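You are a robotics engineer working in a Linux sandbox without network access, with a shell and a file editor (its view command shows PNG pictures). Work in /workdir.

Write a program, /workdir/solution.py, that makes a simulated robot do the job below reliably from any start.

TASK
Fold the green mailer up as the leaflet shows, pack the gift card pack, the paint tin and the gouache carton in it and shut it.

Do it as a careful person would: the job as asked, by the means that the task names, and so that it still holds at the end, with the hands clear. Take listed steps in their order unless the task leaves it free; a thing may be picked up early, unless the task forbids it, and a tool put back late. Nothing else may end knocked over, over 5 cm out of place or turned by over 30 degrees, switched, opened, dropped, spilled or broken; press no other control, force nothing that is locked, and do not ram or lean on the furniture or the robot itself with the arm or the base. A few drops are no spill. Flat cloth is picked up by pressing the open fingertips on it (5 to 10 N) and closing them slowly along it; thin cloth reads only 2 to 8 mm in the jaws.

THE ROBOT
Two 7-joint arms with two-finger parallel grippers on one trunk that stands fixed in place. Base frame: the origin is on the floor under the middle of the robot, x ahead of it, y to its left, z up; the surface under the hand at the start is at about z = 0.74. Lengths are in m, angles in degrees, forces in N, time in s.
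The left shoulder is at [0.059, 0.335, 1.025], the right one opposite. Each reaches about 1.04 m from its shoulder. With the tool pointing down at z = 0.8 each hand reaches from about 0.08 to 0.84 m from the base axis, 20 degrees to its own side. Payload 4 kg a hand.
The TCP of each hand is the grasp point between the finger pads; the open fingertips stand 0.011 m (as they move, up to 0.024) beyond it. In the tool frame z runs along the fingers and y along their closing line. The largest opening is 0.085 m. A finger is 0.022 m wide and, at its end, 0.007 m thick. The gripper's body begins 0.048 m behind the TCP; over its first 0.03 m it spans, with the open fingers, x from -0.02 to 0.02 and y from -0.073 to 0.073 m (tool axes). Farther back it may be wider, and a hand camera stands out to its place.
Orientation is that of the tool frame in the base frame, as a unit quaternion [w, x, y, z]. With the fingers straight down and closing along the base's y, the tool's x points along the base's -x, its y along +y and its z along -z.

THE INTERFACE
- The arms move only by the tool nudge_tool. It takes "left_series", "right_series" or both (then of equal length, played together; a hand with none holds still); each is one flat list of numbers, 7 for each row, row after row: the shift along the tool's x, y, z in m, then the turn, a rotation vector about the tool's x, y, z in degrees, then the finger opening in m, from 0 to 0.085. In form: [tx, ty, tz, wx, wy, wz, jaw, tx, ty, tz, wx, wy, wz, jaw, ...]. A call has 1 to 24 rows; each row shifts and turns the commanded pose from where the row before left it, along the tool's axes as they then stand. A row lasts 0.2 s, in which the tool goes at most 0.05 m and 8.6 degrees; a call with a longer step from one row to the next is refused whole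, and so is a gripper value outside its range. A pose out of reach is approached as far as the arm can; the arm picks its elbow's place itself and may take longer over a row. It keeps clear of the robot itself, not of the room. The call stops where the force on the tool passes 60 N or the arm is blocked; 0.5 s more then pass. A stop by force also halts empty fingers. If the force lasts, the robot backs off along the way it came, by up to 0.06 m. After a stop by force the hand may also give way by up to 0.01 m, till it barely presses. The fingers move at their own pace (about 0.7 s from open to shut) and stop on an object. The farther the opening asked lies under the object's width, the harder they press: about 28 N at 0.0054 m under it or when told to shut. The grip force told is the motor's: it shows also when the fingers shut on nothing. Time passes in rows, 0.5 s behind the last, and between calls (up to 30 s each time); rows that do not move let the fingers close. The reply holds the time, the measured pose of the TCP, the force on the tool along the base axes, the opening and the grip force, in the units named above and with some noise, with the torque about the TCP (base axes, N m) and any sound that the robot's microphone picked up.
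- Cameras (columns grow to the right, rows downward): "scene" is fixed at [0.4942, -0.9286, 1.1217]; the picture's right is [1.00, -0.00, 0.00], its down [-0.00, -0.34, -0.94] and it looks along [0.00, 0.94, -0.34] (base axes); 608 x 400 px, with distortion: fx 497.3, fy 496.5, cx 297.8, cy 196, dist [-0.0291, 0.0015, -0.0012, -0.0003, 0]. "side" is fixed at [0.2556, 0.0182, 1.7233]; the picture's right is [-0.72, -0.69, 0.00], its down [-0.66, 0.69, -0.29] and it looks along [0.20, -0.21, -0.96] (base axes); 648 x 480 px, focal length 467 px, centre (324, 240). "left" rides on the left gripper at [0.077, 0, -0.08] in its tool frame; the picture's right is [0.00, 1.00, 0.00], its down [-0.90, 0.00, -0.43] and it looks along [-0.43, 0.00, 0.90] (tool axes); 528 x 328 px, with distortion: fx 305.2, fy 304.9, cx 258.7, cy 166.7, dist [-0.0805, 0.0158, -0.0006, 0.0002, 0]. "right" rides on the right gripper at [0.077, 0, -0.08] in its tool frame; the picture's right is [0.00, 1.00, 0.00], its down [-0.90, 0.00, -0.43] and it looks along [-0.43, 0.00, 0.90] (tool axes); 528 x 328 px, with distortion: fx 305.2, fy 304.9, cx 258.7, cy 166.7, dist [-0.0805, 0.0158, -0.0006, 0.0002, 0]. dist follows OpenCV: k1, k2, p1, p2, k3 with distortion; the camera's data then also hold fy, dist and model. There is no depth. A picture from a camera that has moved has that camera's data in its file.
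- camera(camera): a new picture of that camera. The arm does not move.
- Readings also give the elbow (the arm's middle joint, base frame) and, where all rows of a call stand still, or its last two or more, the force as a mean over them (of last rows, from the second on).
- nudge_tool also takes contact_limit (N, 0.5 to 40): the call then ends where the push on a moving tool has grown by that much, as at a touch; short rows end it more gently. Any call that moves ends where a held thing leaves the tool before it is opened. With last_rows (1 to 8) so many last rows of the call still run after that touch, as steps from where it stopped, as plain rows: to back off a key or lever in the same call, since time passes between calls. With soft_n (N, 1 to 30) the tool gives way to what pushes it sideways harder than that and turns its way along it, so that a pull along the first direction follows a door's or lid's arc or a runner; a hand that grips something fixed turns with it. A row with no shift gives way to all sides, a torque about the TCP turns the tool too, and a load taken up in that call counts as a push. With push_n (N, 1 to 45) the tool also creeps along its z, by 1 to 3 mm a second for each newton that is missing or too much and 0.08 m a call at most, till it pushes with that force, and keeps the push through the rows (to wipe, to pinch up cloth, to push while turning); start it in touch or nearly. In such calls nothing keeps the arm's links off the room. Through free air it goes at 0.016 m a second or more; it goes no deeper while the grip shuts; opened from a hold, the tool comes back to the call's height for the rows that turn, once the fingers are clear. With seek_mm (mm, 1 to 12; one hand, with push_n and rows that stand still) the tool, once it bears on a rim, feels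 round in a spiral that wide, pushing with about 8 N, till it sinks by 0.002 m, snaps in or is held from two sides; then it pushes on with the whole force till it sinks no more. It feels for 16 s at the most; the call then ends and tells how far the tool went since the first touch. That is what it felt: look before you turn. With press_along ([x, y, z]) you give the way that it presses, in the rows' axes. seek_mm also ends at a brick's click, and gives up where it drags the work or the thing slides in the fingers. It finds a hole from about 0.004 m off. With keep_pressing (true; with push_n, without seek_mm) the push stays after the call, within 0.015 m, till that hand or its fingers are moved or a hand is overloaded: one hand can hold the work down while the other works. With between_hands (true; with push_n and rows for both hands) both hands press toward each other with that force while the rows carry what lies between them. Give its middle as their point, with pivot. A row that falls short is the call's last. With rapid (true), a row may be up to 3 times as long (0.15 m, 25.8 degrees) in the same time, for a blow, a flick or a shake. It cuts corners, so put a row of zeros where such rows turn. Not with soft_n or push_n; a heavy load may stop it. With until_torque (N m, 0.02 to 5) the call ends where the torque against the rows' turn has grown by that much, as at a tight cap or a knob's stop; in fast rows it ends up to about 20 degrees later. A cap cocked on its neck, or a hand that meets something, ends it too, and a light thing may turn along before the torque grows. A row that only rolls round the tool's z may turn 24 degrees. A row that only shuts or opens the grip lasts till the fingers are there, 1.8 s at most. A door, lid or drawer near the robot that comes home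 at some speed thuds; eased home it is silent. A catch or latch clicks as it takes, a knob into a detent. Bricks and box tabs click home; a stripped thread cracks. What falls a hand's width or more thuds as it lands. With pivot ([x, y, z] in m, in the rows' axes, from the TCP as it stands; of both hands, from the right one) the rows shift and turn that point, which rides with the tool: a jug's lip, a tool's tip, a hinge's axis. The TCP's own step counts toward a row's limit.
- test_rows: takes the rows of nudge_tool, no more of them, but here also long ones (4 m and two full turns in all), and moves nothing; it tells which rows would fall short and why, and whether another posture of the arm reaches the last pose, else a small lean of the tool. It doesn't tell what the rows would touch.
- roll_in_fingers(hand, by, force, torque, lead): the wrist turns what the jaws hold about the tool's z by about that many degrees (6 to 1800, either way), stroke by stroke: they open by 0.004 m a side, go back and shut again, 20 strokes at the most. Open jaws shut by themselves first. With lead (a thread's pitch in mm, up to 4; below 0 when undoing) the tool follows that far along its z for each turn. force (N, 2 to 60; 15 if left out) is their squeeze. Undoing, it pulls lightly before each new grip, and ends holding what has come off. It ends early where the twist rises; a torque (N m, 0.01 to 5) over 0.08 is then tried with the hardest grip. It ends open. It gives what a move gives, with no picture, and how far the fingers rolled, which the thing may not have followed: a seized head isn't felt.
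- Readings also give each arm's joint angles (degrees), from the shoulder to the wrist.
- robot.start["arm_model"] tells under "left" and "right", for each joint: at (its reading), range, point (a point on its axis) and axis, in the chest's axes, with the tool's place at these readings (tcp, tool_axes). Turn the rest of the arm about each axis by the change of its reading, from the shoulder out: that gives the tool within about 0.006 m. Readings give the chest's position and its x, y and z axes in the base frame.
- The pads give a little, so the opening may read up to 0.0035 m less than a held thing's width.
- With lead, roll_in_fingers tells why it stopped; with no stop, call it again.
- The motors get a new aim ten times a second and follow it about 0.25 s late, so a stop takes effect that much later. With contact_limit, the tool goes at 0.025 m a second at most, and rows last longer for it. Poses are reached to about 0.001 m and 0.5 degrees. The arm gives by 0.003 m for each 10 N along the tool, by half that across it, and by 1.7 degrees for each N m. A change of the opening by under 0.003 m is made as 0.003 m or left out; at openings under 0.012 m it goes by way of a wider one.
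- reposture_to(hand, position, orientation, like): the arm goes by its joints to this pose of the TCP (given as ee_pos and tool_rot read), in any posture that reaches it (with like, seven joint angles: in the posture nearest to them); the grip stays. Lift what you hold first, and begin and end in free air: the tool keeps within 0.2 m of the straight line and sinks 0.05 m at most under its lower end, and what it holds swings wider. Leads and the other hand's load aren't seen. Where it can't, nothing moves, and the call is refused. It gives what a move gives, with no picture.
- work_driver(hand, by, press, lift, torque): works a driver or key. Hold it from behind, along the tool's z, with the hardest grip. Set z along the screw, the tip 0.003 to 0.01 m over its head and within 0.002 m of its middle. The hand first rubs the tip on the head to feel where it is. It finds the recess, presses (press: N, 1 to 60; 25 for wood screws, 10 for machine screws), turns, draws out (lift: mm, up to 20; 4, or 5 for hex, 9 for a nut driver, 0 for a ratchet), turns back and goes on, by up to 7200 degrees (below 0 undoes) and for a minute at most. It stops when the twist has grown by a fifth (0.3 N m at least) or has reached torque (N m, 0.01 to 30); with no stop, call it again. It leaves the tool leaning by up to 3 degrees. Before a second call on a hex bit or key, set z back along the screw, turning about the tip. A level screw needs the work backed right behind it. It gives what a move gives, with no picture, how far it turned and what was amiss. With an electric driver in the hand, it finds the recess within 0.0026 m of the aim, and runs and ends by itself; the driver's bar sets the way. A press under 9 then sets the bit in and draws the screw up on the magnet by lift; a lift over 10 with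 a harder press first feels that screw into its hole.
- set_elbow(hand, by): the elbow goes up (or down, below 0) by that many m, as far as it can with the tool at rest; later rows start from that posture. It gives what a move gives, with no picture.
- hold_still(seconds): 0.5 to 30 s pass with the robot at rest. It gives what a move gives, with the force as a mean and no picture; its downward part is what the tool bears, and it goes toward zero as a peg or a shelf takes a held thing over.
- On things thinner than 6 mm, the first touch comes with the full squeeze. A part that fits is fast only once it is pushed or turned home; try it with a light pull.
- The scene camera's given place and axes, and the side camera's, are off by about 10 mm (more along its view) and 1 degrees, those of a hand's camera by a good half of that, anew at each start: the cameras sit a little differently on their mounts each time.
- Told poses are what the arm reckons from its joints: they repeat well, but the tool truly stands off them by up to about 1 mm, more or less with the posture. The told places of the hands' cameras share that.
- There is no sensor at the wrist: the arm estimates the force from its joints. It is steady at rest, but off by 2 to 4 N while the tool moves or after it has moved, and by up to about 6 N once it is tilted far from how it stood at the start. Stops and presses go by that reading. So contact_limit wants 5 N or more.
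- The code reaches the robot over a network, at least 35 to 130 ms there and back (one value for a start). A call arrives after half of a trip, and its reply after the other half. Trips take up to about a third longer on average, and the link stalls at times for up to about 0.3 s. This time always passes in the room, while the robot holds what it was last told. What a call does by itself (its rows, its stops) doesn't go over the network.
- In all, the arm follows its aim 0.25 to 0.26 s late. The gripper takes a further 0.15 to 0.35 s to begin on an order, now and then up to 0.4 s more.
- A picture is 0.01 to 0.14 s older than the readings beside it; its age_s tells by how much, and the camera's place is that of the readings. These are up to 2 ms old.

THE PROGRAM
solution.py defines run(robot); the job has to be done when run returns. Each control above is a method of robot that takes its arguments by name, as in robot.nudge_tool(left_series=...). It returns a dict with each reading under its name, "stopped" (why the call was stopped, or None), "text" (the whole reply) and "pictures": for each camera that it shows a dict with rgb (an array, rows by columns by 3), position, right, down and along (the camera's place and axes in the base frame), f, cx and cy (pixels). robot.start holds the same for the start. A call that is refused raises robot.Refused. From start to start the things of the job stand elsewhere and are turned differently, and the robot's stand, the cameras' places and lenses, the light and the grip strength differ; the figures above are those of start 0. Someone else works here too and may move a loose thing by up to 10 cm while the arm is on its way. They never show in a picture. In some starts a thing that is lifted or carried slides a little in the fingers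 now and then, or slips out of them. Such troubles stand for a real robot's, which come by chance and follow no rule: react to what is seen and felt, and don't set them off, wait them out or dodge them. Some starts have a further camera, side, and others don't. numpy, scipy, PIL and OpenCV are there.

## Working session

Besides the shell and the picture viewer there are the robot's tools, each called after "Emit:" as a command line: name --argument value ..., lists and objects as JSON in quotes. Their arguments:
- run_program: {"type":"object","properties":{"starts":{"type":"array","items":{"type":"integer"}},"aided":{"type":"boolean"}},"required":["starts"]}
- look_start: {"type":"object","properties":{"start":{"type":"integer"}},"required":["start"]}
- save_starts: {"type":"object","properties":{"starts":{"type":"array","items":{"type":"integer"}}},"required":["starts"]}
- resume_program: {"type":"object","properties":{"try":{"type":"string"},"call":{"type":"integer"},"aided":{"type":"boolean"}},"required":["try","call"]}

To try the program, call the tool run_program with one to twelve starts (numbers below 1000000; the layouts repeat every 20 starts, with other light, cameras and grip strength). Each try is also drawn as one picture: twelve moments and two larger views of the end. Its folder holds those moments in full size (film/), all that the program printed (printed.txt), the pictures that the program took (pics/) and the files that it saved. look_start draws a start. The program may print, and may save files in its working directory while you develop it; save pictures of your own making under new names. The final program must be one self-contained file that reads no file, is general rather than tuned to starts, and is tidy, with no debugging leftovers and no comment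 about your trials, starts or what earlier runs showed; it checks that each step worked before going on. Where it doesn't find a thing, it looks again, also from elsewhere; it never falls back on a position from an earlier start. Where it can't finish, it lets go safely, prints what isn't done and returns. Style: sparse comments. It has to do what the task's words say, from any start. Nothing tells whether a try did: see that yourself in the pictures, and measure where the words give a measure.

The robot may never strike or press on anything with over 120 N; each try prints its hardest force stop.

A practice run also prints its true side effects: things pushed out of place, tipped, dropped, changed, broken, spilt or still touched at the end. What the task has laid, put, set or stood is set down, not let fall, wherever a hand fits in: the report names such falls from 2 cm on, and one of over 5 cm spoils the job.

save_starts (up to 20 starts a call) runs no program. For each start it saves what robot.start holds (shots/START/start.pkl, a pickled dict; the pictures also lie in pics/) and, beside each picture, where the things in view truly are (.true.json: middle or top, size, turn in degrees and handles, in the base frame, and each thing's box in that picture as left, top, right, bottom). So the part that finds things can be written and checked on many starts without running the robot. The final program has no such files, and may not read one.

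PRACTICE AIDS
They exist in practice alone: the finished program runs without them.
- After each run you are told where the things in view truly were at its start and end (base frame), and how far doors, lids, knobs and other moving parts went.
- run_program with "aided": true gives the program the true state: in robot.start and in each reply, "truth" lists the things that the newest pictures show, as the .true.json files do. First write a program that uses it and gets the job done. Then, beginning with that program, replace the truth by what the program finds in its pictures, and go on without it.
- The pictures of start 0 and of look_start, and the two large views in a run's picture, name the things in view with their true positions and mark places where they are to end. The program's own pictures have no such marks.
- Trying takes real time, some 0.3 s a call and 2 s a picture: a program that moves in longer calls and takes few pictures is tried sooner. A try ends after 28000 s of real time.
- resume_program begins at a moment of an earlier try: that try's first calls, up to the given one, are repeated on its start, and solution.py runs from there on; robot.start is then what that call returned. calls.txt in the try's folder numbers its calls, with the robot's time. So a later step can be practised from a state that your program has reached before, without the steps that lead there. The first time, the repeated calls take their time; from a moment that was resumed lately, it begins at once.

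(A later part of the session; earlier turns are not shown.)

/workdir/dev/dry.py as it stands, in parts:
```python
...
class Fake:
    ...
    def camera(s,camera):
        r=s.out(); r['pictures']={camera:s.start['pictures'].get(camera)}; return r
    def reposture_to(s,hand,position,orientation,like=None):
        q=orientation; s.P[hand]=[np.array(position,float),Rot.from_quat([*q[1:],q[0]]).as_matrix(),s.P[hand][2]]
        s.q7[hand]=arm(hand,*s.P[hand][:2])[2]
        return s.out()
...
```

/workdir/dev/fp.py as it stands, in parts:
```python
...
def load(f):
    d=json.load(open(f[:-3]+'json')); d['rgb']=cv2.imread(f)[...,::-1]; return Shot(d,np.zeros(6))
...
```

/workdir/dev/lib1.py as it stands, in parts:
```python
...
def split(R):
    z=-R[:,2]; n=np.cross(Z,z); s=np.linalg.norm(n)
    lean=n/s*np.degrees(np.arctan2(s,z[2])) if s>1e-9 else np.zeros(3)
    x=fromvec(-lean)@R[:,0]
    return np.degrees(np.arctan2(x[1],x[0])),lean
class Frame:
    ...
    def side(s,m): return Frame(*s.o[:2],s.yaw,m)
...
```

Emit:
run_program --starts '[146]' --aided true

```text
start 146: the program ran to its end; ended at 39 s after 18 calls; force stops 0; side effects: none; picture: runs/085_start146/film.png
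truly, at the start (base frame, m): green mailer middle [0.446, -0.134, 0.741], turned -118.0 degrees; gift card pack middle [0.448, 0.199, 0.752], turned -112.0 degrees; green mailer inside top [0.45, -0.135, 0.743], turned -118.0 degrees; paint tin middle [0.363, 0.23, 0.752], turned -107.0 degrees; gouache carton middle [0.526, 0.172, 0.753], turned -108.0 degrees; goods tray middle [0.443, 0.201, 0.745], turned -110.0 degrees; green mailer back wall middle [0.522, -0.174, 0.741], turned to -0.0 degrees (shut 90.0, open 0.0); green mailer lid middle [0.595, -0.214, 0.741], turned to -0.0 degrees (shut 90.0, open 0.0); green mailer left back ear middle [0.572, -0.078, 0.741], turned to 0.0 degrees (shut 90.0, open 0.0); green mailer right back ear middle [0.469, -0.269, 0.741], turned to 0.0 degrees (shut 90.0, open 0.0); green mailer left lid wing middle [0.643, -0.126, 0.741], turned to 0.0 degrees (shut 90.0, open 0.0); green mailer left outer wall middle [0.503, -0.028, 0.741], turned to -0.0 degrees (shut 90.0, open 0.0); green mailer right lid wing middle [0.548, -0.302, 0.741], turned to 0.0 degrees (shut 90.0, open 0.0); green mailer right outer wall middle [0.389, -0.239, 0.741], turned to -0.0 degrees (shut 90.0, open 0.0); green mailer left wall top middle [0.52, 0.003, 0.741], turned to 0.0 degrees (shut 90.0, open 0.0); green mailer front wall middle [0.371, -0.093, 0.741], turned to 0.0 degrees (shut 90.0, open 0.0)
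truly, at the end (base frame, m): green mailer middle [0.446, -0.134, 0.741], turned -118.0 degrees; gift card pack middle [0.448, 0.199, 0.752], turned -112.0 degrees; green mailer inside top [0.45, -0.135, 0.743], turned -118.0 degrees; paint tin middle [0.363, 0.23, 0.752], turned -107.0 degrees; gouache carton middle [0.526, 0.172, 0.753], turned -108.0 degrees; green mailer left front ear middle [0.424, 0.002, 0.741], turned to -0.0 degrees (shut 90.0, open 0.0); green mailer right outer wall middle [0.389, -0.239, 0.741], turned to -0.0 degrees (shut 90.0, open 0.0); green mailer right back ear middle [0.469, -0.269, 0.741], turned to 0.0 degrees (shut 90.0, open 0.0); green mailer left wall top middle [0.52, 0.003, 0.741], turned to 0.0 degrees (shut 90.0, open 0.0); green mailer left outer wall middle [0.503, -0.028, 0.741], turned to -0.0 degrees (shut 90.0, open 0.0); green mailer back wall middle [0.522, -0.174, 0.741], turned to -0.0 degrees (shut 90.0, open 0.0); green mailer right wall top middle [0.373, -0.27, 0.741], turned to 0.0 degrees (shut 90.0, open 0.0); green mailer left inner wall middle [0.536, 0.033, 0.741], turned to 0.0 degrees (shut 90.0, open 0.0); green mailer right front ear middle [0.321, -0.189, 0.741], turned to -0.0 degrees (shut 90.0, open 0.0); green mailer right inner wall middle [0.357, -0.3, 0.741], turned to 0.0 degrees (shut 90.0, open 0.0); green mailer front wall middle [0.371, -0.093, 0.741], turned to 0.0 degrees (shut 90.0, open 0.0)
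truly, parts that move: green mailer back wall turns from 90 (shut) to 0 (open) degrees: -0 at the start, -0 to -0 on the way, -0 at the end; green mailer lid turns from 90 (shut) to 0 (open) degrees: -0 at the start, -0 to -0 on the way, -0 at the end; green mailer left back ear turns from 90 (shut) to 0 (open) degrees: 0 at the start, 0 to 0 on the way, 0 at the end; green mailer right back ear turns from 90 (shut) to 0 (open) degrees: 0 at the start, 0 to 0 on the way, 0 at the end; green mailer left lid wing turns from 90 (shut) to 0 (open) degrees: 0 at the start, 0 to 0 on the way, 0 at the end; green mailer left outer wall turns from 90 (shut) to 0 (open) degrees: -0 at the start, -0 to -0 on the way, -0 at the end; green mailer right lid wing turns from 90 (shut) to 0 (open) degrees: 0 at the start, 0 to 0 on the way, 0 at the end; green mailer right outer wall turns from 90 (shut) to 0 (open) degrees: -0 at the start, -0 to -0 on the way, -0 at the end
nts allow a turn about the tool's z of: [150.0, -270.0]
chest position: [-0.0001, 0.0001, 1.0248]
chest axes: [[1.0, -0.0001, 0.0], [0.0001, 1.0, -0.0001], [0.0, 0.0001, 1.0]]
hardest press of base, trunk or arm so far: 43 N
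stops so far: 1
Stopped, as a move fell short: out of reach. Not done: raise the front wall; raise the back wall; roll the right side; roll the left side; fold the lid's wings and flap; pack the goods; shut the lid
30.1 None [('left', [175.0, -58.0, 91.0, 89.0, 58.0, 89.0, -131.0], [0.44, 0.032, 0.947], 47, [0.44, 0.032, 0.947], 47), ('right', [-11.0, 24.0, -39.0, 103.0, 18.0, 59.0, -47.0], [0.442, -0.209, 0.939], -11, [0.446, -0.248, 0.901], -35)]
33.8 out of reach [('left', [175.0, -50.0, 91.0, 81.0, 50.0, 94.0, -126.0], [0.44, 0.034, 1.018], 47, [0.441, 0.033, 1.027], 47), ('right', [-11.0, 24.0, -39.0, 103.0, 18.0, 59.0, -47.0], [0.442, -0.209, 0.939], -11, [0.446, -0.248, 0.901], -35)]
time: 33.8
left_ee_pos: [0.4399, 0.0338, 1.0184]
left_tool_rot: [0.004, 0.916, 0.401, -0.003]
left_contact_force: [-1.0, -0.5, -0.6]
left_ft_torque: [-0.03, -0.22, -0.08]
left_grip_width: 0.0853
left_grip_force: 0.1
left_joint angles: [175.4, -50.5, 91.0, 81.4, 50.5, 94.1, -125.5]
left_elbow: [0.3808, 0.3439, 1.2968]
left hand out of reach, approached as far as the arm can: row 9 (row 9: joint 1 at its end (1 is at the shoulder); short by 0.009 m and 0.0 degrees)
right_ee_pos: [0.4419, -0.2094, 0.9392]
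right_tool_rot: [0.003, 0.995, -0.1, 0.0]
right_contact_force: [0.2, -0.5, 0.5]
right_ft_torque: [-0.04, 0.03, -0.01]
right_grip_width: 0.0853
right_grip_force: 0.0
right_joint angles: [-10.7, 24.3, -39.0, 103.1, 17.9, 59.0, -46.7]
right_elbow: [0.225, -0.368, 1.41]
left joints allow a turn about the tool's z of: [300.0, -50.0]
chest position: [-0.0001, 0.0001, 1.0248]
chest axes: [[1.0, 0.0, 0.0], [0.0, 1.0, 0.0], [0.0, 0.0, 1.0]]
hardest press of base, trunk or arm so far: 43 N
stops so far: 1
34.9 None [('left', [175.0, -50.0, 91.0, 81.0, 50.0, 94.0, -126.0], [0.44, 0.034, 1.018], 47, [0.441, 0.033, 1.027], 47), ('right', [-11.0, 24.0, -39.0, 103.0, 18.0, 59.0, -47.0], [0.442, -0.209, 0.939], -11, [0.442, -0.209, 0.939], -11)]
38.6 None [('left', [175.0, -50.0, 91.0, 81.0, 50.0, 94.0, -126.0], [0.44, 0.034, 1.018], 47, [0.441, 0.033, 1.027], 47), ('right', [-12.0, 19.0, -40.0, 94.0, 13.0, 72.0, -42.0], [0.442, -0.209, 1.019], -11, [0.442, -0.209, 1.019], -11)]
END | box 1,0,0 gift [-294 -155 12] 6 0 pain [-281 -245 12] 11 0 goua [-307 -73 13] 10 0
```

View /workdir/v/s145.png

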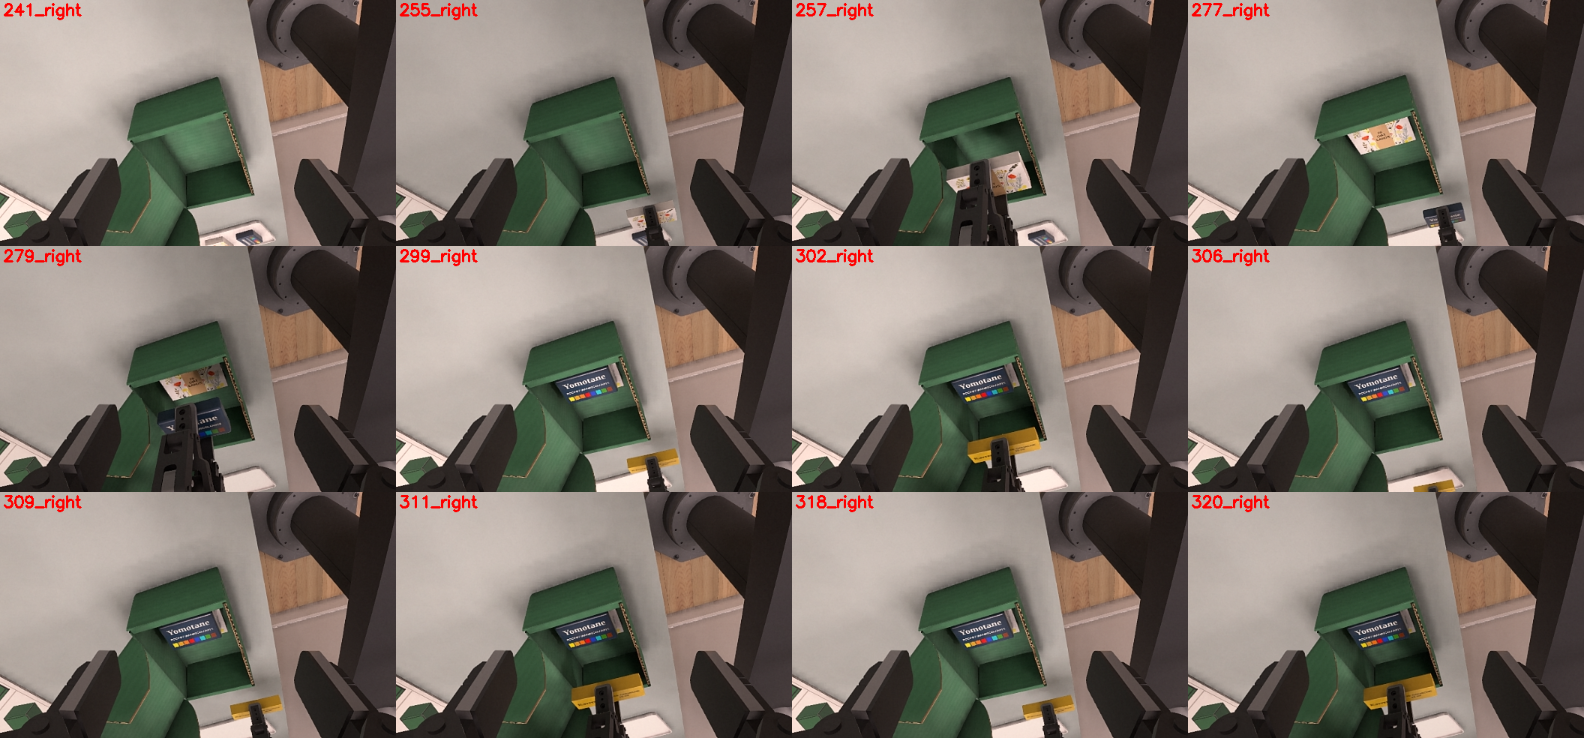

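```bash
cd /workdir && cp solution_084.py solution.py; cut -c1-420 runs/085_start146/printed.txt | head -42; cat runs/085_start146/trace.txt | cut -c1-260 | head; sed -n 140,215p src/a.py
```

```text
6.5 None [('left', [174.0, -40.0, 92.0, 74.0, 41.0, 100.0, 108.0], [0.419, 0.051, 1.101], -180, [0.42, 0.05, 1.1], 180), ('right', [-40.0, 29.0, -81.0, 83.0, 28.0, 92.0, 140.0], [0.441, -0.259, 1.1], 180, [0.44, -0.26, 1.1], 180)]
15.0 None [('left', [175.0, -33.0, 106.0, 74.0, 32.0, 95.0, 26.0], [0.42, 0.051, 1.101], -90, [0.42, 0.05, 1.1], -90), ('right', [-23.0, 8.0, -26.0, 89.0, 4.0, 84.0, -94.0], [0.421, -0.329, 1.101], -90, [0.42, -0.33, 1.1], -90)]
21.3 None [('left', [154.0, -13.0, 126.0, 87.0, 10.0, 85.0, -118.0], [0.42, 0.201, 1.1], 90, [0.42, 0.2, 1.1], 90), ('right', [5.0, 33.0, -64.0, 69.0, 29.0, 95.0, 27.0], [0.421, -0.039, 1.1], 90, [0.42, -0.04, 1.1], 90)]
29.0 out of reach [('left', [175.0, -58.0, 91.0, 89.0, 58.0, 89.0, -131.0], [0.44, 0.032, 0.947], 47, [0.446, -0.018, 0.901], 35), ('right', [-11.0, 24.0, -39.0, 103.0, 18.0, 59.0, -47.0], [0.442, -0.209, 0.939], -11, [0.446, -0.248, 0.901], -35)]
time: 29.0
left_ee_pos: [0.4402, 0.0321, 0.9468]
left_tool_rot: [0.002, 0.916, 0.401, -0.004]
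left_contact_force: [0.9, -0.3, 0.4]
left_ft_torque: [-0.13, 0.07, -0.01]
left_grip_width: 0.0853
left_grip_force: 0.0
left_joint angles: [175.3, -57.9, 91.1, 89.2, 57.6, 89.2, -131.4]
left_elbow: [0.4131, 0.347, 1.2541]
left hand out of reach, approached as far as the arm can: row 13 (row 13: joint 1 at its end (1 is at the shoulder); short by 0.012 m and 2.0 degrees)
right_ee_pos: [0.4417, -0.2089, 0.9391]
right_tool_rot: [0.003, 0.995, -0.1, 0.0]
right_contact_force: [0.9, -0.2, 0.6]
right_ft_torque: [-0.08, 0.13, 0.0]
right_grip_width: 0.0853
right_grip_force: 0.1
right_joint angles: [-10.6, 24.3, -39.0, 103.1, 17.9, 59.0, -46.8]
right_elbow: [0.226, -0.3682, 1.4098]
left joints allow a turn about the tool's z of: [310.0, -40.0]
right joints allow a turn about the tool's z of: [150.0, -270.0]
chest position: [-0.0001, 0.0001, 1.0248]
chest axes: [[1.0, -0.0001, 0.0], [0.0001, 1.0, -0.0001], [0.0, 0.0001, 1.0]]
hardest press of base, trunk or arm so far: 43 N
stops so far: 1
Stopped, as a move fell short: out of reach. Not done: raise the front wall; raise the back wall; roll the right side; roll the left side; fold the lid's wings and flap; pack the goods; shut the lid
30.1 None [('left', [175.0, -58.0, 91.0, 89.0, 58.0, 89.0, -131.0], [0.44, 0.032, 0.947], 47, [0.44, 0.032, 0.947], 47), ('right', [-11.0, 24.0, -39.0, 103.0, 18.0, 59.0, -47.0], [0.442, -0.209, 0.939], -11, [0.446, -0.248, 0.901], -35)]
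33.8 out of reach [('left', [175.0, -50.0, 91.0, 81.0, 50.0, 94.0, -126.0], [0.44, 0.034, 1.018], 47, [0.441, 0.033, 1.027], 47), ('right', [-11.0, 24.0, -39.0, 103.0, 18.0, 59.0, -47.0], [0.442, -0.209, 0.939], -11, [0.446, -0.248, 0.901], -35)]
time: 33.8
left_ee_pos: [0.4399, 0.0338, 1.0184]
left_tool_rot: [0.004, 0.916, 0.401, -0.003]
left_contact_force: [-1.0, -0.5, -0.6]
left_ft_torque: [-0.03, -0.22, -0.08]
left_grip_width: 0.0853
left_grip_force: 0.1
left_joint angles: [175.4, -50.5, 91.0, 81.4, 50.5, 94.1, -125.5]
left_elbow: [0.3808, 0.3439, 1.2968]
left hand out of reach, approached as far as the arm can: row 9 (row 9: joint 1 at its end (1 is at the shoulder); short by 0.009 m and 0.0 degrees)
right_ee_pos: [0.4419, -0.2094, 0.9392]
 NOTE 3 ['the left upper arm leant on something, up to 10 N', 'hardest press of base, trunk or arm so far: 43 N']
[3] t=6.5 survey:575 | l [419 51 350] w=85.0 | r [441 -259 349] w=85.0 
 NOTE 6 ['hardest press of base, trunk or arm so far: 43 N']
 NOTE 7 ['hardest press of base, trunk or arm so far: 43 N']
[7] t=15.0 survey:575 | l [420 51 350] w=85.0 | r [421 -329 350] w=85.0 
 NOTE 10 ['hardest press of base, trunk or arm so far: 43 N']
 NOTE 11 ['hardest press of base, trunk or arm so far: 43 N']
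[11] t=21.3 survey:575 | l [420 201 349] w=85.0 | r [421 -39 349] w=85.0 
 FIT survey:581 share 0.97 shift [0.6 -4.1] 1.9 truth-fit [0.8 0.3] 0.1 [[-5.4, 0.6, 9.4, -0.0, -0.3, -0.2], [-1.8, 5.2, -1.4, 0.3, -0.5, 0.6]]
 NOTE 14 ['left hand out of reach, approached as far as the arm can: row 13 (row 13: joint 1 at its end (1 is at the shoulder); short by 0.012 m and 2.0 degrees)', 'hardest press of base, trunk or arm so far: 43 N']


def arc(u, v, r, a0, a1):
    return [(u + r * cosd(a), v + r * sind(a)) for a in np.linspace(a0, a1, 5)]


WING = [(0, 2), (15.5, 6.6), (28, 14.8), (41.7, 29.4), (54, 46.8), (54, 79.4), (0, 98.6)]
FLAP = [(72.5, 0), *arc(50.5, 35.5, 22, 0, 90)]


def blank_outline():
    side = [(219.5, 48.7), (158, 51.4), (151.3, 51.5), (151.3, 55.5), (85, 55.5),
            (85, 56.5), (135, 56.5), (135, 98), (112, 113), (85, 115), (85, 117)]
    half = [*arc(0, -117, 11, 90, 0), *[(u, -v) for u, v in side[::-1]], *side, (77, 117),
            *[(77 + u, 117 + v) for u, v in WING], (77, 221.5), *[(u, 221.5 + v) for u, v in FLAP]]
    return np.array([(u, v, THICK) for u, v in half] + [(-u, v, THICK) for u, v in half[:0:-1]])


def lid_way(angle):
    """From the lid's hinge toward its far edge; 0 is upright, 90 shut."""
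    return np.array([0, -sind(angle), cosd(angle)])


def lid_panels(hinge, lid, flap, wings):
    out, face = lid_way(lid), lid_way(lid + 90)
    top = [hinge + u * X + s * out for u, s in ((77, 0), (77, LID_LENGTH), (-77, LID_LENGTH), (-77, 0))]
    tuck = [hinge + LID_LENGTH * out + side * u * X + s * lid_way(lid + flap) for side in (1, -1) for u, s in FLAP[::side]]
    return [top, tuck, *[[hinge + side * (77 + d * cosd(wing)) * X + s * out + d * sind(wing) * face for d, s in WING]
                         for side, wing in zip((1, -1), wings)]]


def box_panels(lid=-29, flap=48, right=98, left=98):
    base = np.array([(89.3, 55.3, 0), (-89.3, 55.3, 0), (-89.3, -55.3, 0), (89.3, -55.3, 0)])
    walls = [[a, b, b + 65.3 * Z, a + 65.3 * Z] for a, b in zip(base, np.roll(base, 1, 0))]
    return [np.array(panel) for panel in (base, *walls, *lid_panels(LID_HINGE, lid, flap, (right, left)))]


def half_made(back):
    """The mailer with its sides still flat and its back wall at an angle."""
    foot = np.array([0, 54, HINGE])
    hinge = foot + 63 * lid_way(back - 90)
    flat = [(219, 52, 0), (-219, 52, 0), (-219, -52, 0), (219, -52, 0)]
    wall = [foot + 85 * X, foot - 85 * X, hinge - 85 * X, hinge + 85 * X]
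    return [np.array(panel) for panel in (flat, wall, *lid_panels(hinge, max(back - 120, -90), 0, (0, 0)))]


BLANK = [blank_outline()]
OPEN_BOX = box_panels()
SHUT_BOX = box_panels(90, 90)
```

Emit:
save_starts --starts '[146,126,106]'

```text
shots/146: start.pkl, pics/000_scene.true.json, pics/000_right.true.json, pics/000_left.true.json, pics/000_side.true.json
shots/126: start.pkl, pics/000_scene.true.json, pics/000_right.true.json, pics/000_left.true.json, pics/000_side.true.json
shots/106: start.pkl, pics/000_scene.true.json, pics/000_right.true.json, pics/000_left.true.json, pics/000_side.true.json
```

```bash
cd /workdir && python3 - <<'E'
import pickle,glob,numpy as np
for f in sorted(glob.glob('shots/*/start.pkl'),key=lambda f:int(f.split('/')[1])):
    s=pickle.load(open(f,'rb'))
    print(f.split('/')[1],*[(np.round(s[h+'_ee_pos'],2).tolist(),np.round(s[h+'_joint angles']).astype(int).tolist()) for h in ('left','right')])
s=pickle.load(open('shots/146/start.pkl','rb'))
print([j['range'] for j in s['arm_model']['left']['joints']] if isinstance(s['arm_model']['left'],dict) and 'joints' in s['arm_model']['left'] else s['arm_model']['left'])
print(s['text'][:900])
E
cat > solution.py <<'E'
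def run(robot):
    r = robot.reposture_to(hand='left', position=[0.45, 0.22, 1.08], orientation=[0, 0, 1, 0], like=[-10, 26, -38, 84, 16, 76, 151])
    print(r['text'])
    robot.camera(camera='side')
E
```

```text
0 ([0.5, 0.21, 1.02], [-10, 26, -38, 84, 16, 76, 151]) ([0.48, -0.26, 1.05], [-34, 35, -77, 85, 34, 86, 138])
1 ([0.44, 0.12, 1.07], [11, 20, -27, 79, 9, 82, 143]) ([0.49, -0.23, 1.0], [-25, 32, -60, 88, 29, 76, 141])
2 ([0.44, 0.14, 1.06], [-5, 21, -45, 84, 15, 81, 139]) ([0.52, -0.28, 1.0], [-28, 34, -57, 85, 29, 76, 149])
3 ([0.44, 0.15, 1.05], [3, 18, -32, 87, 10, 78, 144]) ([0.43, -0.15, 1.07], [-6, 19, -43, 85, 13, 81, 142])
4 ([0.48, 0.25, 1.04], [-23, 25, -51, 85, 20, 79, 151]) ([0.52, -0.15, 1.03], [0, 31, -37, 74, 18, 80, 144])
5 ([0.5, 0.2, 1.04], [-5, 25, -33, 80, 13, 80, 153]) ([0.51, -0.18, 0.99], [-9, 32, -46, 83, 23, 75, 142])
6 ([0.48, 0.25, 1.07], [-26, 26, -58, 81, 22, 85, 149]) ([0.5, -0.22, 1.04], [-22, 33, -62, 82, 29, 83, 140])
7 ([0.52, 0.16, 1.02], [-2, 32, -39, 76, 20, 79, 143]) ([0.47, -0.28, 1.06], [-40, 33, -78, 86, 32, 87, 141])
8 ([0.47, 0.27, 1.04], [-31, 26, -59, 89, 22, 78, 150]) ([0.42, -0.19, 1.08], [-18, 16, -51, 88, 12, 82, 146])
9 ([0.53, 0.13, 0.98], [3, 34, -34, 78, 19, 73, 142]) ([0.42, -0.19, 1.08], [-17, 16, -50, 88, 12, 82, 146])
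10 ([0.52, 0.16, 0.99], [-4, 33, -40, 81, 22, 74, 142]) ([0.5, -0.22, 1.03], [-20, 29, -54, 84, 24, 79, 145])
11 ([0.54, 0.32, 1.01], [36, 34, 59, 82, -29, 81, -156]) ([0.44, -0.13, 1.06], [0, 20, -39, 83, 13, 81, 141])
12 ([0.52, 0.17, 1.04], [-9, 32, -50, 75, 24, 83, 141]) ([0.43, -0.16, 1.06], [-6, 19, -43, 86, 13, 80, 142])
13 ([0.52, 0.17, 0.98], [-5, 33, -42, 82, 22, 73, 142]) ([0.5, -0.2, 1.02], [-13, 29, -47, 82, 21, 78, 145])
14 ([0.5, 0.2, 1.05], [-11, 27, -43, 77, 18, 83, 148]) ([0.44, -0.15, 1.05], [-2, 20, -39, 87, 13, 78, 142])
15 ([0.46, 0.28, 1.06], [-37, 26, -66, 87, 24, 83, 150]) ([0.45, -0.09, 1.07], [20, 22, -19, 76, 7, 84, 142])
16 ([0.48, 0.25, 1.05], [-28, 27, -59, 85, 23, 81, 148]) ([0.5, -0.22, 1.06], [-23, 32, -64, 78, 28, 87, 141])
17 ([0.52, 0.16, 0.98], [2, 30, -28, 82, 14, 72, 148]) ([0.48, -0.26, 1.04], [-36, 36, -78, 86, 35, 86, 137])
18 ([0.45, 0.31, 1.04], [-22, 15, -32, 93, 8, 74, 168]) ([0.46, -0.07, 1.07], [23, 24, -16, 74, 7, 83, 141])
19 ([0.43, 0.16, 1.08], [0, 16, -33, 84, 9, 83, 146]) ([0.5, -0.22, 1.0], [-20, 32, -57, 86, 27, 77, 142])
106 ([0.5, 0.2, 1.04], [-6, 26, -35, 79, 14, 80, 151]) ([0.5, -0.21, 1.04], [-17, 29, -52, 80, 23, 82, 145])
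126 ([0.46, 0.28, 1.07], [-37, 25, -66, 86, 23, 84, 151]) ([0.5, -0.22, 0.98], [-22, 35, -60, 90, 31, 73, 138])
146 ([0.47, 0.27, 1.01], [139, -49, 84, 95, 49, 92, 124]) ([0.52, -0.16, 1.02], [-2, 31, -38, 76, 19, 79, 144])
{'at': [138.62, -49.24, 83.8, 94.71, 48.85, 91.55, 123.74], 'range': [[-175.0, 175.0], [-126.0, 126.0], [-175.0, 175.0], [2.0, 145.0], [-175.0, 175.0], [-117.0, 117.0], [-175.0, 175.0]], 'point': [[0.06, 0.33, -0.1284], [0.0636, 0.326, 0.0], [0.1873, 0.4265, 0.1374], [0.3033, 0.5297, 0.2795], [0.4156, 0.3542, 0.2901], [0.4743, 0.2661, 0.2931], [0.4742, 0.2659, 0.1257]], 'axis': [[0.0, 0.0, -1.0], [0.6611, -0.7503, 0.0], [0.5683, 0.5007, 0.6529], [0.5584, 0.348, -0.753], [0.5556, -0.831, 0.028], [0.8313, 0.5558, -0.0004], [0.0001, -0.0009, -1.0]], 'slides': [False, False, False, False, False, False, False], 'tcp': [0.4742, 0.2657, -0.0164], 'tool_axes': [[-1.0, -0.0004, -0.0001], [-0.0004, 1.0, -0.0009], [0.0001, -0.0009, -1.0]]}
time: 0.0
left_ee_pos: [0.474, 0.2657, 1.0084]
left_tool_rot: [0.0, 0.0, 1.0, -0.001]
left_contact_force: [0.0, 0.0, 0.0]
left_ft_torque: [0.0, 0.0, 0.0]
left_grip_width: 0.0853
left_grip_force: 0.1
left_joint angles: [138.6, -49.2, 83.8, 94.7, 48.9, 91.6, 123.7]
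left_elbow: [0.3031, 0.5298, 1.3038]
right_ee_pos: [0.5201, -0.1585, 1.0203]
right_tool_rot: [0.001, 0.0, 1.0, 0.001]
right_contact_force: [0.0, 0.0, 0.0]
right_ft_torque: [0.0, 0.0, 0.0]
right_grip_width: 0.0853
right_grip_force: 0.0
right_joint angles: [-1.8, 30.8, -37.7, 76.4, 18.6, 78.8, 144.5]
right_elbow: [0.272, -0.3439, 1.3882]
chest position: [-0.0001, 0.0001, 1.0248]
chest axes: [[1.0, 0.0, 0.0], [0.0, 1.0, 0.0], [0.0, 0.0, 1.0]]
```

Emit:
run_program --starts '[146]' --aided true

```text
start 146: the program ran to its end; ended at 2 s after 2 calls; force stops 0; side effects: none; picture: runs/087_start146/film.png
truly, at the start (base frame, m): green mailer middle [0.446, -0.134, 0.741], turned -118.0 degrees; gift card pack middle [0.448, 0.199, 0.752], turned -112.0 degrees; green mailer inside top [0.45, -0.135, 0.743], turned -118.0 degrees; paint tin middle [0.363, 0.23, 0.752], turned -107.0 degrees; gouache carton middle [0.526, 0.172, 0.753], turned -108.0 degrees; goods tray middle [0.443, 0.201, 0.745], turned -110.0 degrees; green mailer back wall middle [0.522, -0.174, 0.741], turned to -0.0 degrees (shut 90.0, open 0.0); green mailer lid middle [0.595, -0.214, 0.741], turned to -0.0 degrees (shut 90.0, open 0.0); green mailer left back ear middle [0.572, -0.078, 0.741], turned to 0.0 degrees (shut 90.0, open 0.0); green mailer right back ear middle [0.469, -0.269, 0.741], turned to 0.0 degrees (shut 90.0, open 0.0); green mailer left lid wing middle [0.643, -0.126, 0.741], turned to 0.0 degrees (shut 90.0, open 0.0); green mailer left outer wall middle [0.503, -0.028, 0.741], turned to -0.0 degrees (shut 90.0, open 0.0); green mailer right lid wing middle [0.548, -0.302, 0.741], turned to 0.0 degrees (shut 90.0, open 0.0); green mailer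 right outer wall middle [0.389, -0.239, 0.741], turned to -0.0 degrees (shut 90.0, open 0.0); green mailer left wall top middle [0.52, 0.003, 0.741], turned to 0.0 degrees (shut 90.0, open 0.0); green mailer front wall middle [0.371, -0.093, 0.741], turned to 0.0 degrees (shut 90.0, open 0.0)
truly, at the end (base frame, m): green mailer middle [0.446, -0.134, 0.741], turned -118.0 degrees; gift card pack middle [0.448, 0.199, 0.752], turned -112.0 degrees; green mailer inside top [0.45, -0.135, 0.743], turned -118.0 degrees; paint tin middle [0.363, 0.23, 0.752], turned -107.0 degrees; gouache carton middle [0.526, 0.172, 0.753], turned -108.0 degrees; green mailer back wall middle [0.522, -0.174, 0.741], turned to -0.0 degrees (shut 90.0, open 0.0); green mailer lid middle [0.595, -0.214, 0.741], turned to -0.0 degrees (shut 90.0, open 0.0); green mailer left back ear middle [0.572, -0.078, 0.741], turned to 0.0 degrees (shut 90.0, open 0.0); green mailer right back ear middle [0.469, -0.269, 0.741], turned to 0.0 degrees (shut 90.0, open 0.0); green mailer left lid wing middle [0.643, -0.126, 0.741], turned to 0.0 degrees (shut 90.0, open 0.0); green mailer left outer wall middle [0.503, -0.028, 0.741], turned to -0.0 degrees (shut 90.0, open 0.0); goods tray middle [0.443, 0.201, 0.745], turned -110.0 degrees; green mailer right lid wing middle [0.548, -0.302, 0.741], turned to 0.0 degrees (shut 90.0, open 0.0); green mailer right outer wall middle [0.389, -0.239, 0.741], turned to -0.0 degrees (shut 90.0, open 0.0); green mailer left wall top middle [0.52, 0.003, 0.741], turned to 0.0 degrees (shut 90.0, open 0.0); green mailer front wall middle [0.371, -0.093, 0.741], turned to 0.0 degrees (shut 90.0, open 0.0)
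truly, parts that move: green mailer back wall turns from 90 (shut) to 0 (open) degrees: -0 at the start, -0 to -0 on the way, -0 at the end; green mailer lid turns from 90 (shut) to 0 (open) degrees: -0 at the start, -0 to -0 on the way, -0 at the end; green mailer left back ear turns from 90 (shut) to 0 (open) degrees: 0 at the start, 0 to 0 on the way, 0 at the end; green mailer right back ear turns from 90 (shut) to 0 (open) degrees: 0 at the start, 0 to 0 on the way, 0 at the end; green mailer left lid wing turns from 90 (shut) to 0 (open) degrees: 0 at the start, 0 to 0 on the way, 0 at the end; green mailer left outer wall turns from 90 (shut) to 0 (open) degrees: -0 at the start, -0 to -0 on the way, -0 at the end; green mailer right lid wing turns from 90 (shut) to 0 (open) degrees: 0 at the start, 0 to 0 on the way, 0 at the end; green mailer right outer wall turns from 90 (shut) to 0 (open) degrees: -0 at the start, -0 to -0 on the way, -0 at the end
time: 1.7
left_ee_pos: [0.4737, 0.272, 1.0434]
left_tool_rot: [0.032, -0.008, 0.999, -0.019]
left_contact_force: [-0.1, 0.0, 0.3]
left_ft_torque: [-0.04, -0.1, 0.06]
left_grip_width: 0.0853
left_grip_force: 0.0
left_joint angles: [133.7, -46.8, 78.6, 94.1, 47.6, 91.5, 124.6]
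left_elbow: [0.2759, 0.5411, 1.3181]
right_ee_pos: [0.52, -0.1582, 1.0204]
right_tool_rot: [0.001, 0.0, 1.0, 0.001]
right_contact_force: [0.5, 0.0, -0.1]
right_ft_torque: [-0.07, 0.1, -0.02]
right_grip_width: 0.0853
right_grip_force: 0.0
right_joint angles: [-1.8, 30.8, -37.7, 76.4, 18.6, 78.8, 144.5]
right_elbow: [0.2721, -0.343, 1.3882]
the left upper arm leant on something, up to 52 N
chest position: [-0.0001, -0.0001, 1.0248]
chest axes: [[1.0, 0.0001, 0.0], [-0.0001, 1.0, 0.0002], [0.0, -0.0002, 1.0]]
hardest press of base, trunk or arm so far: 43 N
stops so far: 1
stopped (left hand): the arm was blocked (upper arm on something outside); the commanded pose is now the measured one
```

```bash
cd /workdir && cp solution_084.py solution.py; python3 - <<'E'
import cv2,glob,numpy as np
a=cv2.imread('shots/146/pics/000_side.png'); b=cv2.imread(sorted(glob.glob('runs/086*/pics/*side.png'))[-1])
cv2.imwrite('v/s146.png',np.hstack([a,b]))
E
```

```text
Traceback (most recent call last):
  File "<stdin>", line 2, in <module>
IndexError: list index out of range
```

View /workdir/v/s146.png

```text
The path /workdir/v/s146.png does not exist. Please provide a valid path.
```

```bash
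cd /workdir && python3 - <<'E'
import cv2,glob,numpy as np
a=cv2.imread('shots/146/pics/000_side.png'); b=cv2.imread('shots/146/pics/000_scene.png')
cv2.imwrite('v/s146.png',np.hstack([a,cv2.resize(b,(730,480))]))
E
cat shots/146/pics/000_side.json | head -c 600; ls dev
```

```text
{"position": [0.3305, 0.0886, 1.7527], "right": [-0.7662, -0.6426, 0.0], "down": [-0.6285, 0.7493, -0.2086], "along": [0.1341, -0.1599, -0.978], "f": 418.5, "cx": 324.0, "cy": 240.0, "age_s": 0.116}ang.py
data.py
dry.py
dry2.py
e0.py
e1.py
e10.py
e11.py
e12.py
e13.py
e14.py
e15.py
e16.py
e17.py
e18.py
e2.py
e20.py
e21.py
e3.py
e4.py
e5.py
e6.py
e7.py
e8.py
e9.py
ends.py
f1.py
fp.py
fp2.py
fp3.py
fp4.py
fp5.py
fp6.py
fp7.py
fp8.py
goods.py
it.py
jt.py
jumps.py
lib0.py
lib1.py
lid.py
mkdrop.py
mont.py
ob.py
pole.py
shot.py
t1.py
t2.py
t3.py
t4.py
t5.py
t6.py
vis.py
viz.py
x1.py
x2.py
x3.py
x4.py
x5.py
x6.py
x_wedge.py
```

View /workdir/v/s146.png

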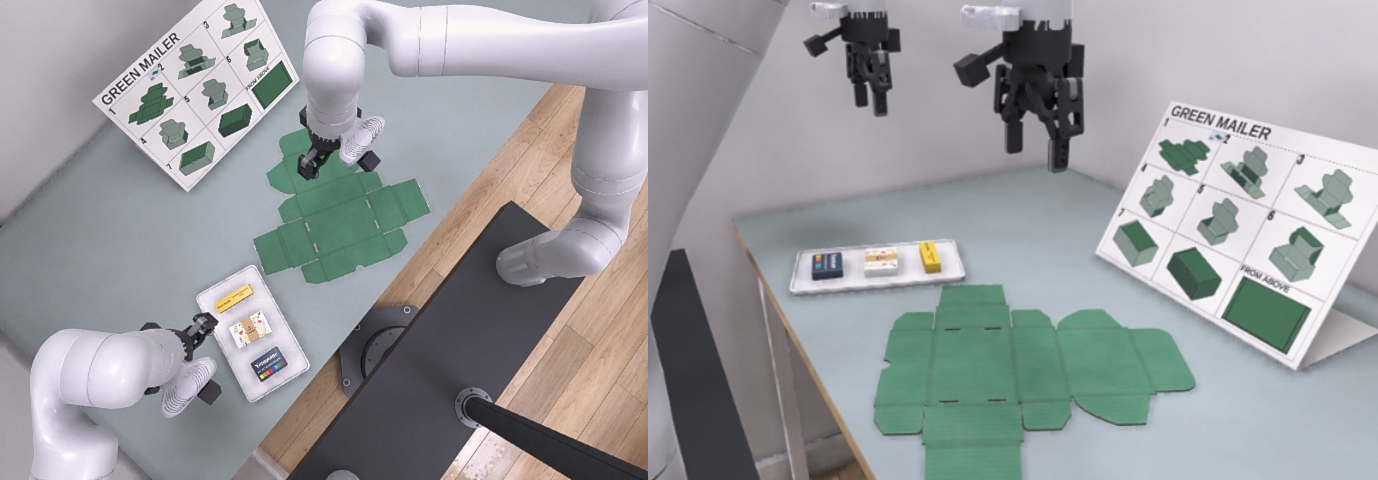

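Emit:
save_starts --starts '[200,201,202,203,204,205,206,207,208,209,210,211,212,213,214,215,216,217,218,219]'

```text
shots/200: start.pkl, pics/000_scene.true.json, pics/000_right.true.json, pics/000_left.true.json, pics/000_side.true.json
shots/201: start.pkl, pics/000_scene.true.json, pics/000_right.true.json, pics/000_left.true.json, pics/000_side.true.json
shots/202: start.pkl, pics/000_scene.true.json, pics/000_right.true.json, pics/000_left.true.json, pics/000_side.true.json
shots/203: start.pkl, pics/000_scene.true.json, pics/000_right.true.json, pics/000_left.true.json, pics/000_side.true.json
shots/204: start.pkl, pics/000_scene.true.json, pics/000_right.true.json, pics/000_left.true.json, pics/000_side.true.json
shots/205: start.pkl, pics/000_scene.true.json, pics/000_right.true.json, pics/000_left.true.json, pics/000_side.true.json
shots/206: start.pkl, pics/000_scene.true.json, pics/000_right.true.json, pics/000_left.true.json, pics/000_side.true.json
shots/207: start.pkl, pics/000_scene.true.json, pics/000_right.true.json, pics/000_left.true.json, pics/000_side.true.json
shots/208: start.pkl, pics/000_scene.true.json, pics/000_right.true.json, pics/000_left.true.json, pics/000_side.true.json
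shots/209: start.pkl, pics/000_scene.true.json, pics/000_right.true.json, pics/000_left.true.json, pics/000_side.true.json
shots/210: start.pkl, pics/000_scene.true.json, pics/000_right.true.json, pics/000_left.true.json, pics/000_side.true.json
shots/211: start.pkl, pics/000_scene.true.json, pics/000_right.true.json, pics/000_left.true.json, pics/000_side.true.json
shots/212: start.pkl, pics/000_scene.true.json, pics/000_right.true.json, pics/000_left.true.json, pics/000_side.true.json
shots/213: start.pkl, pics/000_scene.true.json, pics/000_right.true.json, pics/000_left.true.json, pics/000_side.true.json
shots/214: start.pkl, pics/000_scene.true.json, pics/000_right.true.json, pics/000_left.true.json, pics/000_side.true.json
shots/215: start.pkl, pics/000_scene.true.json, pics/000_right.true.json, pics/000_left.true.json, pics/000_side.true.json
shots/216: start.pkl, pics/000_scene.true.json, pics/000_right.true.json, pics/000_left.true.json, pics/000_side.true.json
shots/217: start.pkl, pics/000_scene.true.json, pics/000_right.true.json, pics/000_left.true.json, pics/000_side.true.json
shots/218: start.pkl, pics/000_scene.true.json, pics/000_right.true.json, pics/000_left.true.json, pics/000_side.true.json
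shots/219: start.pkl, pics/000_scene.true.json, pics/000_right.true.json, pics/000_left.true.json, pics/000_side.true.json
```

Emit:
save_starts --starts '[220,221,222,223,224,225,226,227,228,229,230,231,232,233,234,235,236,237,238,239]'

```text
shots/220: start.pkl, pics/000_scene.true.json, pics/000_right.true.json, pics/000_left.true.json, pics/000_side.true.json
shots/221: start.pkl, pics/000_scene.true.json, pics/000_right.true.json, pics/000_left.true.json, pics/000_side.true.json
shots/222: start.pkl, pics/000_scene.true.json, pics/000_right.true.json, pics/000_left.true.json, pics/000_side.true.json
shots/223: start.pkl, pics/000_scene.true.json, pics/000_right.true.json, pics/000_left.true.json, pics/000_side.true.json
shots/224: start.pkl, pics/000_scene.true.json, pics/000_right.true.json, pics/000_left.true.json, pics/000_side.true.json
shots/225: start.pkl, pics/000_scene.true.json, pics/000_right.true.json, pics/000_left.true.json, pics/000_side.true.json
shots/226: start.pkl, pics/000_scene.true.json, pics/000_right.true.json, pics/000_left.true.json, pics/000_side.true.json
shots/227: start.pkl, pics/000_scene.true.json, pics/000_right.true.json, pics/000_left.true.json, pics/000_side.true.json
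shots/228: start.pkl, pics/000_scene.true.json, pics/000_right.true.json, pics/000_left.true.json, pics/000_side.true.json
shots/229: start.pkl, pics/000_scene.true.json, pics/000_right.true.json, pics/000_left.true.json, pics/000_side.true.json
shots/230: start.pkl, pics/000_scene.true.json, pics/000_right.true.json, pics/000_left.true.json, pics/000_side.true.json
shots/231: start.pkl, pics/000_scene.true.json, pics/000_right.true.json, pics/000_left.true.json, pics/000_side.true.json
shots/232: start.pkl, pics/000_scene.true.json, pics/000_right.true.json, pics/000_left.true.json, pics/000_side.true.json
shots/233: start.pkl, pics/000_scene.true.json, pics/000_right.true.json, pics/000_left.true.json, pics/000_side.true.json
shots/234: start.pkl, pics/000_scene.true.json, pics/000_right.true.json, pics/000_left.true.json, pics/000_side.true.json
shots/235: start.pkl, pics/000_scene.true.json, pics/000_right.true.json, pics/000_left.true.json, pics/000_side.true.json
shots/236: start.pkl, pics/000_scene.true.json, pics/000_right.true.json, pics/000_left.true.json, pics/000_side.true.json
shots/237: start.pkl, pics/000_scene.true.json, pics/000_right.true.json, pics/000_left.true.json, pics/000_side.true.json
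shots/238: start.pkl, pics/000_scene.true.json, pics/000_right.true.json, pics/000_left.true.json, pics/000_side.true.json
shots/239: start.pkl, pics/000_scene.true.json, pics/000_right.true.json, pics/000_left.true.json, pics/000_side.true.json
```

Emit:
save_starts --starts '[240,241,242,243,244,245,246,247,248,249,250,251,252,253,254,255,256,257,258,259]'

```text
shots/240: start.pkl, pics/000_scene.true.json, pics/000_right.true.json, pics/000_left.true.json, pics/000_side.true.json
shots/241: start.pkl, pics/000_scene.true.json, pics/000_right.true.json, pics/000_left.true.json, pics/000_side.true.json
shots/242: start.pkl, pics/000_scene.true.json, pics/000_right.true.json, pics/000_left.true.json, pics/000_side.true.json
shots/243: start.pkl, pics/000_scene.true.json, pics/000_right.true.json, pics/000_left.true.json, pics/000_side.true.json
shots/244: start.pkl, pics/000_scene.true.json, pics/000_right.true.json, pics/000_left.true.json, pics/000_side.true.json
shots/245: start.pkl, pics/000_scene.true.json, pics/000_right.true.json, pics/000_left.true.json, pics/000_side.true.json
shots/246: start.pkl, pics/000_scene.true.json, pics/000_right.true.json, pics/000_left.true.json, pics/000_side.true.json
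shots/247: start.pkl, pics/000_scene.true.json, pics/000_right.true.json, pics/000_left.true.json, pics/000_side.true.json
shots/248: start.pkl, pics/000_scene.true.json, pics/000_right.true.json, pics/000_left.true.json, pics/000_side.true.json
shots/249: start.pkl, pics/000_scene.true.json, pics/000_right.true.json, pics/000_left.true.json, pics/000_side.true.json
shots/250: start.pkl, pics/000_scene.true.json, pics/000_right.true.json, pics/000_left.true.json, pics/000_side.true.json
shots/251: start.pkl, pics/000_scene.true.json, pics/000_right.true.json, pics/000_left.true.json, pics/000_side.true.json
shots/252: start.pkl, pics/000_scene.true.json, pics/000_right.true.json, pics/000_left.true.json, pics/000_side.true.json
shots/253: start.pkl, pics/000_scene.true.json, pics/000_right.true.json, pics/000_left.true.json, pics/000_side.true.json
shots/254: start.pkl, pics/000_scene.true.json, pics/000_right.true.json, pics/000_left.true.json, pics/000_side.true.json
shots/255: start.pkl, pics/000_scene.true.json, pics/000_right.true.json, pics/000_left.true.json, pics/000_side.true.json
shots/256: start.pkl, pics/000_scene.true.json, pics/000_right.true.json, pics/000_left.true.json, pics/000_side.true.json
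shots/257: start.pkl, pics/000_scene.true.json, pics/000_right.true.json, pics/000_left.true.json, pics/000_side.true.json
shots/258: start.pkl, pics/000_scene.true.json, pics/000_right.true.json, pics/000_left.true.json, pics/000_side.true.json
shots/259: start.pkl, pics/000_scene.true.json, pics/000_right.true.json, pics/000_left.true.json, pics/000_side.true.json
```

Emit:
save_starts --starts '[260,261,262,263,264,265,266,267,268,269,270,271,272,273,274,275,276,277,278,279]'

```text
shots/260: start.pkl, pics/000_scene.true.json, pics/000_right.true.json, pics/000_left.true.json, pics/000_side.true.json
shots/261: start.pkl, pics/000_scene.true.json, pics/000_right.true.json, pics/000_left.true.json, pics/000_side.true.json
shots/262: start.pkl, pics/000_scene.true.json, pics/000_right.true.json, pics/000_left.true.json, pics/000_side.true.json
shots/263: start.pkl, pics/000_scene.true.json, pics/000_right.true.json, pics/000_left.true.json, pics/000_side.true.json
shots/264: start.pkl, pics/000_scene.true.json, pics/000_right.true.json, pics/000_left.true.json, pics/000_side.true.json
shots/265: start.pkl, pics/000_scene.true.json, pics/000_right.true.json, pics/000_left.true.json, pics/000_side.true.json
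shots/266: start.pkl, pics/000_scene.true.json, pics/000_right.true.json, pics/000_left.true.json, pics/000_side.true.json
shots/267: start.pkl, pics/000_scene.true.json, pics/000_right.true.json, pics/000_left.true.json, pics/000_side.true.json
shots/268: start.pkl, pics/000_scene.true.json, pics/000_right.true.json, pics/000_left.true.json, pics/000_side.true.json
shots/269: start.pkl, pics/000_scene.true.json, pics/000_right.true.json, pics/000_left.true.json, pics/000_side.true.json
shots/270: start.pkl, pics/000_scene.true.json, pics/000_right.true.json, pics/000_left.true.json, pics/000_side.true.json
shots/271: start.pkl, pics/000_scene.true.json, pics/000_right.true.json, pics/000_left.true.json, pics/000_side.true.json
shots/272: start.pkl, pics/000_scene.true.json, pics/000_right.true.json, pics/000_left.true.json, pics/000_side.true.json
shots/273: start.pkl, pics/000_scene.true.json, pics/000_right.true.json, pics/000_left.true.json, pics/000_side.true.json
shots/274: start.pkl, pics/000_scene.true.json, pics/000_right.true.json, pics/000_left.true.json, pics/000_side.true.json
shots/275: start.pkl, pics/000_scene.true.json, pics/000_right.true.json, pics/000_left.true.json, pics/000_side.true.json
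shots/276: start.pkl, pics/000_scene.true.json, pics/000_right.true.json, pics/000_left.true.json, pics/000_side.true.json
shots/277: start.pkl, pics/000_scene.true.json, pics/000_right.true.json, pics/000_left.true.json, pics/000_side.true.json
shots/278: start.pkl, pics/000_scene.true.json, pics/000_right.true.json, pics/000_left.true.json, pics/000_side.true.json
shots/279: start.pkl, pics/000_scene.true.json, pics/000_right.true.json, pics/000_left.true.json, pics/000_side.true.json
```

Emit:
save_starts --starts '[280,281,282,283,284,285,286,287,288,289,290,291,292,293,294,295,296,297,298,299]'

```text
shots/280: start.pkl, pics/000_scene.true.json, pics/000_right.true.json, pics/000_left.true.json, pics/000_side.true.json
shots/281: start.pkl, pics/000_scene.true.json, pics/000_right.true.json, pics/000_left.true.json, pics/000_side.true.json
shots/282: start.pkl, pics/000_scene.true.json, pics/000_right.true.json, pics/000_left.true.json, pics/000_side.true.json
shots/283: start.pkl, pics/000_scene.true.json, pics/000_right.true.json, pics/000_left.true.json, pics/000_side.true.json
shots/284: start.pkl, pics/000_scene.true.json, pics/000_right.true.json, pics/000_left.true.json, pics/000_side.true.json
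shots/285: start.pkl, pics/000_scene.true.json, pics/000_right.true.json, pics/000_left.true.json, pics/000_side.true.json
shots/286: start.pkl, pics/000_scene.true.json, pics/000_right.true.json, pics/000_left.true.json, pics/000_side.true.json
shots/287: start.pkl, pics/000_scene.true.json, pics/000_right.true.json, pics/000_left.true.json, pics/000_side.true.json
shots/288: start.pkl, pics/000_scene.true.json, pics/000_right.true.json, pics/000_left.true.json, pics/000_side.true.json
shots/289: start.pkl, pics/000_scene.true.json, pics/000_right.true.json, pics/000_left.true.json, pics/000_side.true.json
shots/290: start.pkl, pics/000_scene.true.json, pics/000_right.true.json, pics/000_left.true.json, pics/000_side.true.json
shots/291: start.pkl, pics/000_scene.true.json, pics/000_right.true.json, pics/000_left.true.json, pics/000_side.true.json
shots/292: start.pkl, pics/000_scene.true.json, pics/000_right.true.json, pics/000_left.true.json, pics/000_side.true.json
shots/293: start.pkl, pics/000_scene.true.json, pics/000_right.true.json, pics/000_left.true.json, pics/000_side.true.json
shots/294: start.pkl, pics/000_scene.true.json, pics/000_right.true.json, pics/000_left.true.json, pics/000_side.true.json
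shots/295: start.pkl, pics/000_scene.true.json, pics/000_right.true.json, pics/000_left.true.json, pics/000_side.true.json
shots/296: start.pkl, pics/000_scene.true.json, pics/000_right.true.json, pics/000_left.true.json, pics/000_side.true.json
shots/297: start.pkl, pics/000_scene.true.json, pics/000_right.true.json, pics/000_left.true.json, pics/000_side.true.json
shots/298: start.pkl, pics/000_scene.true.json, pics/000_right.true.json, pics/000_left.true.json, pics/000_side.true.json
shots/299: start.pkl, pics/000_scene.true.json, pics/000_right.true.json, pics/000_left.true.json, pics/000_side.true.json
```

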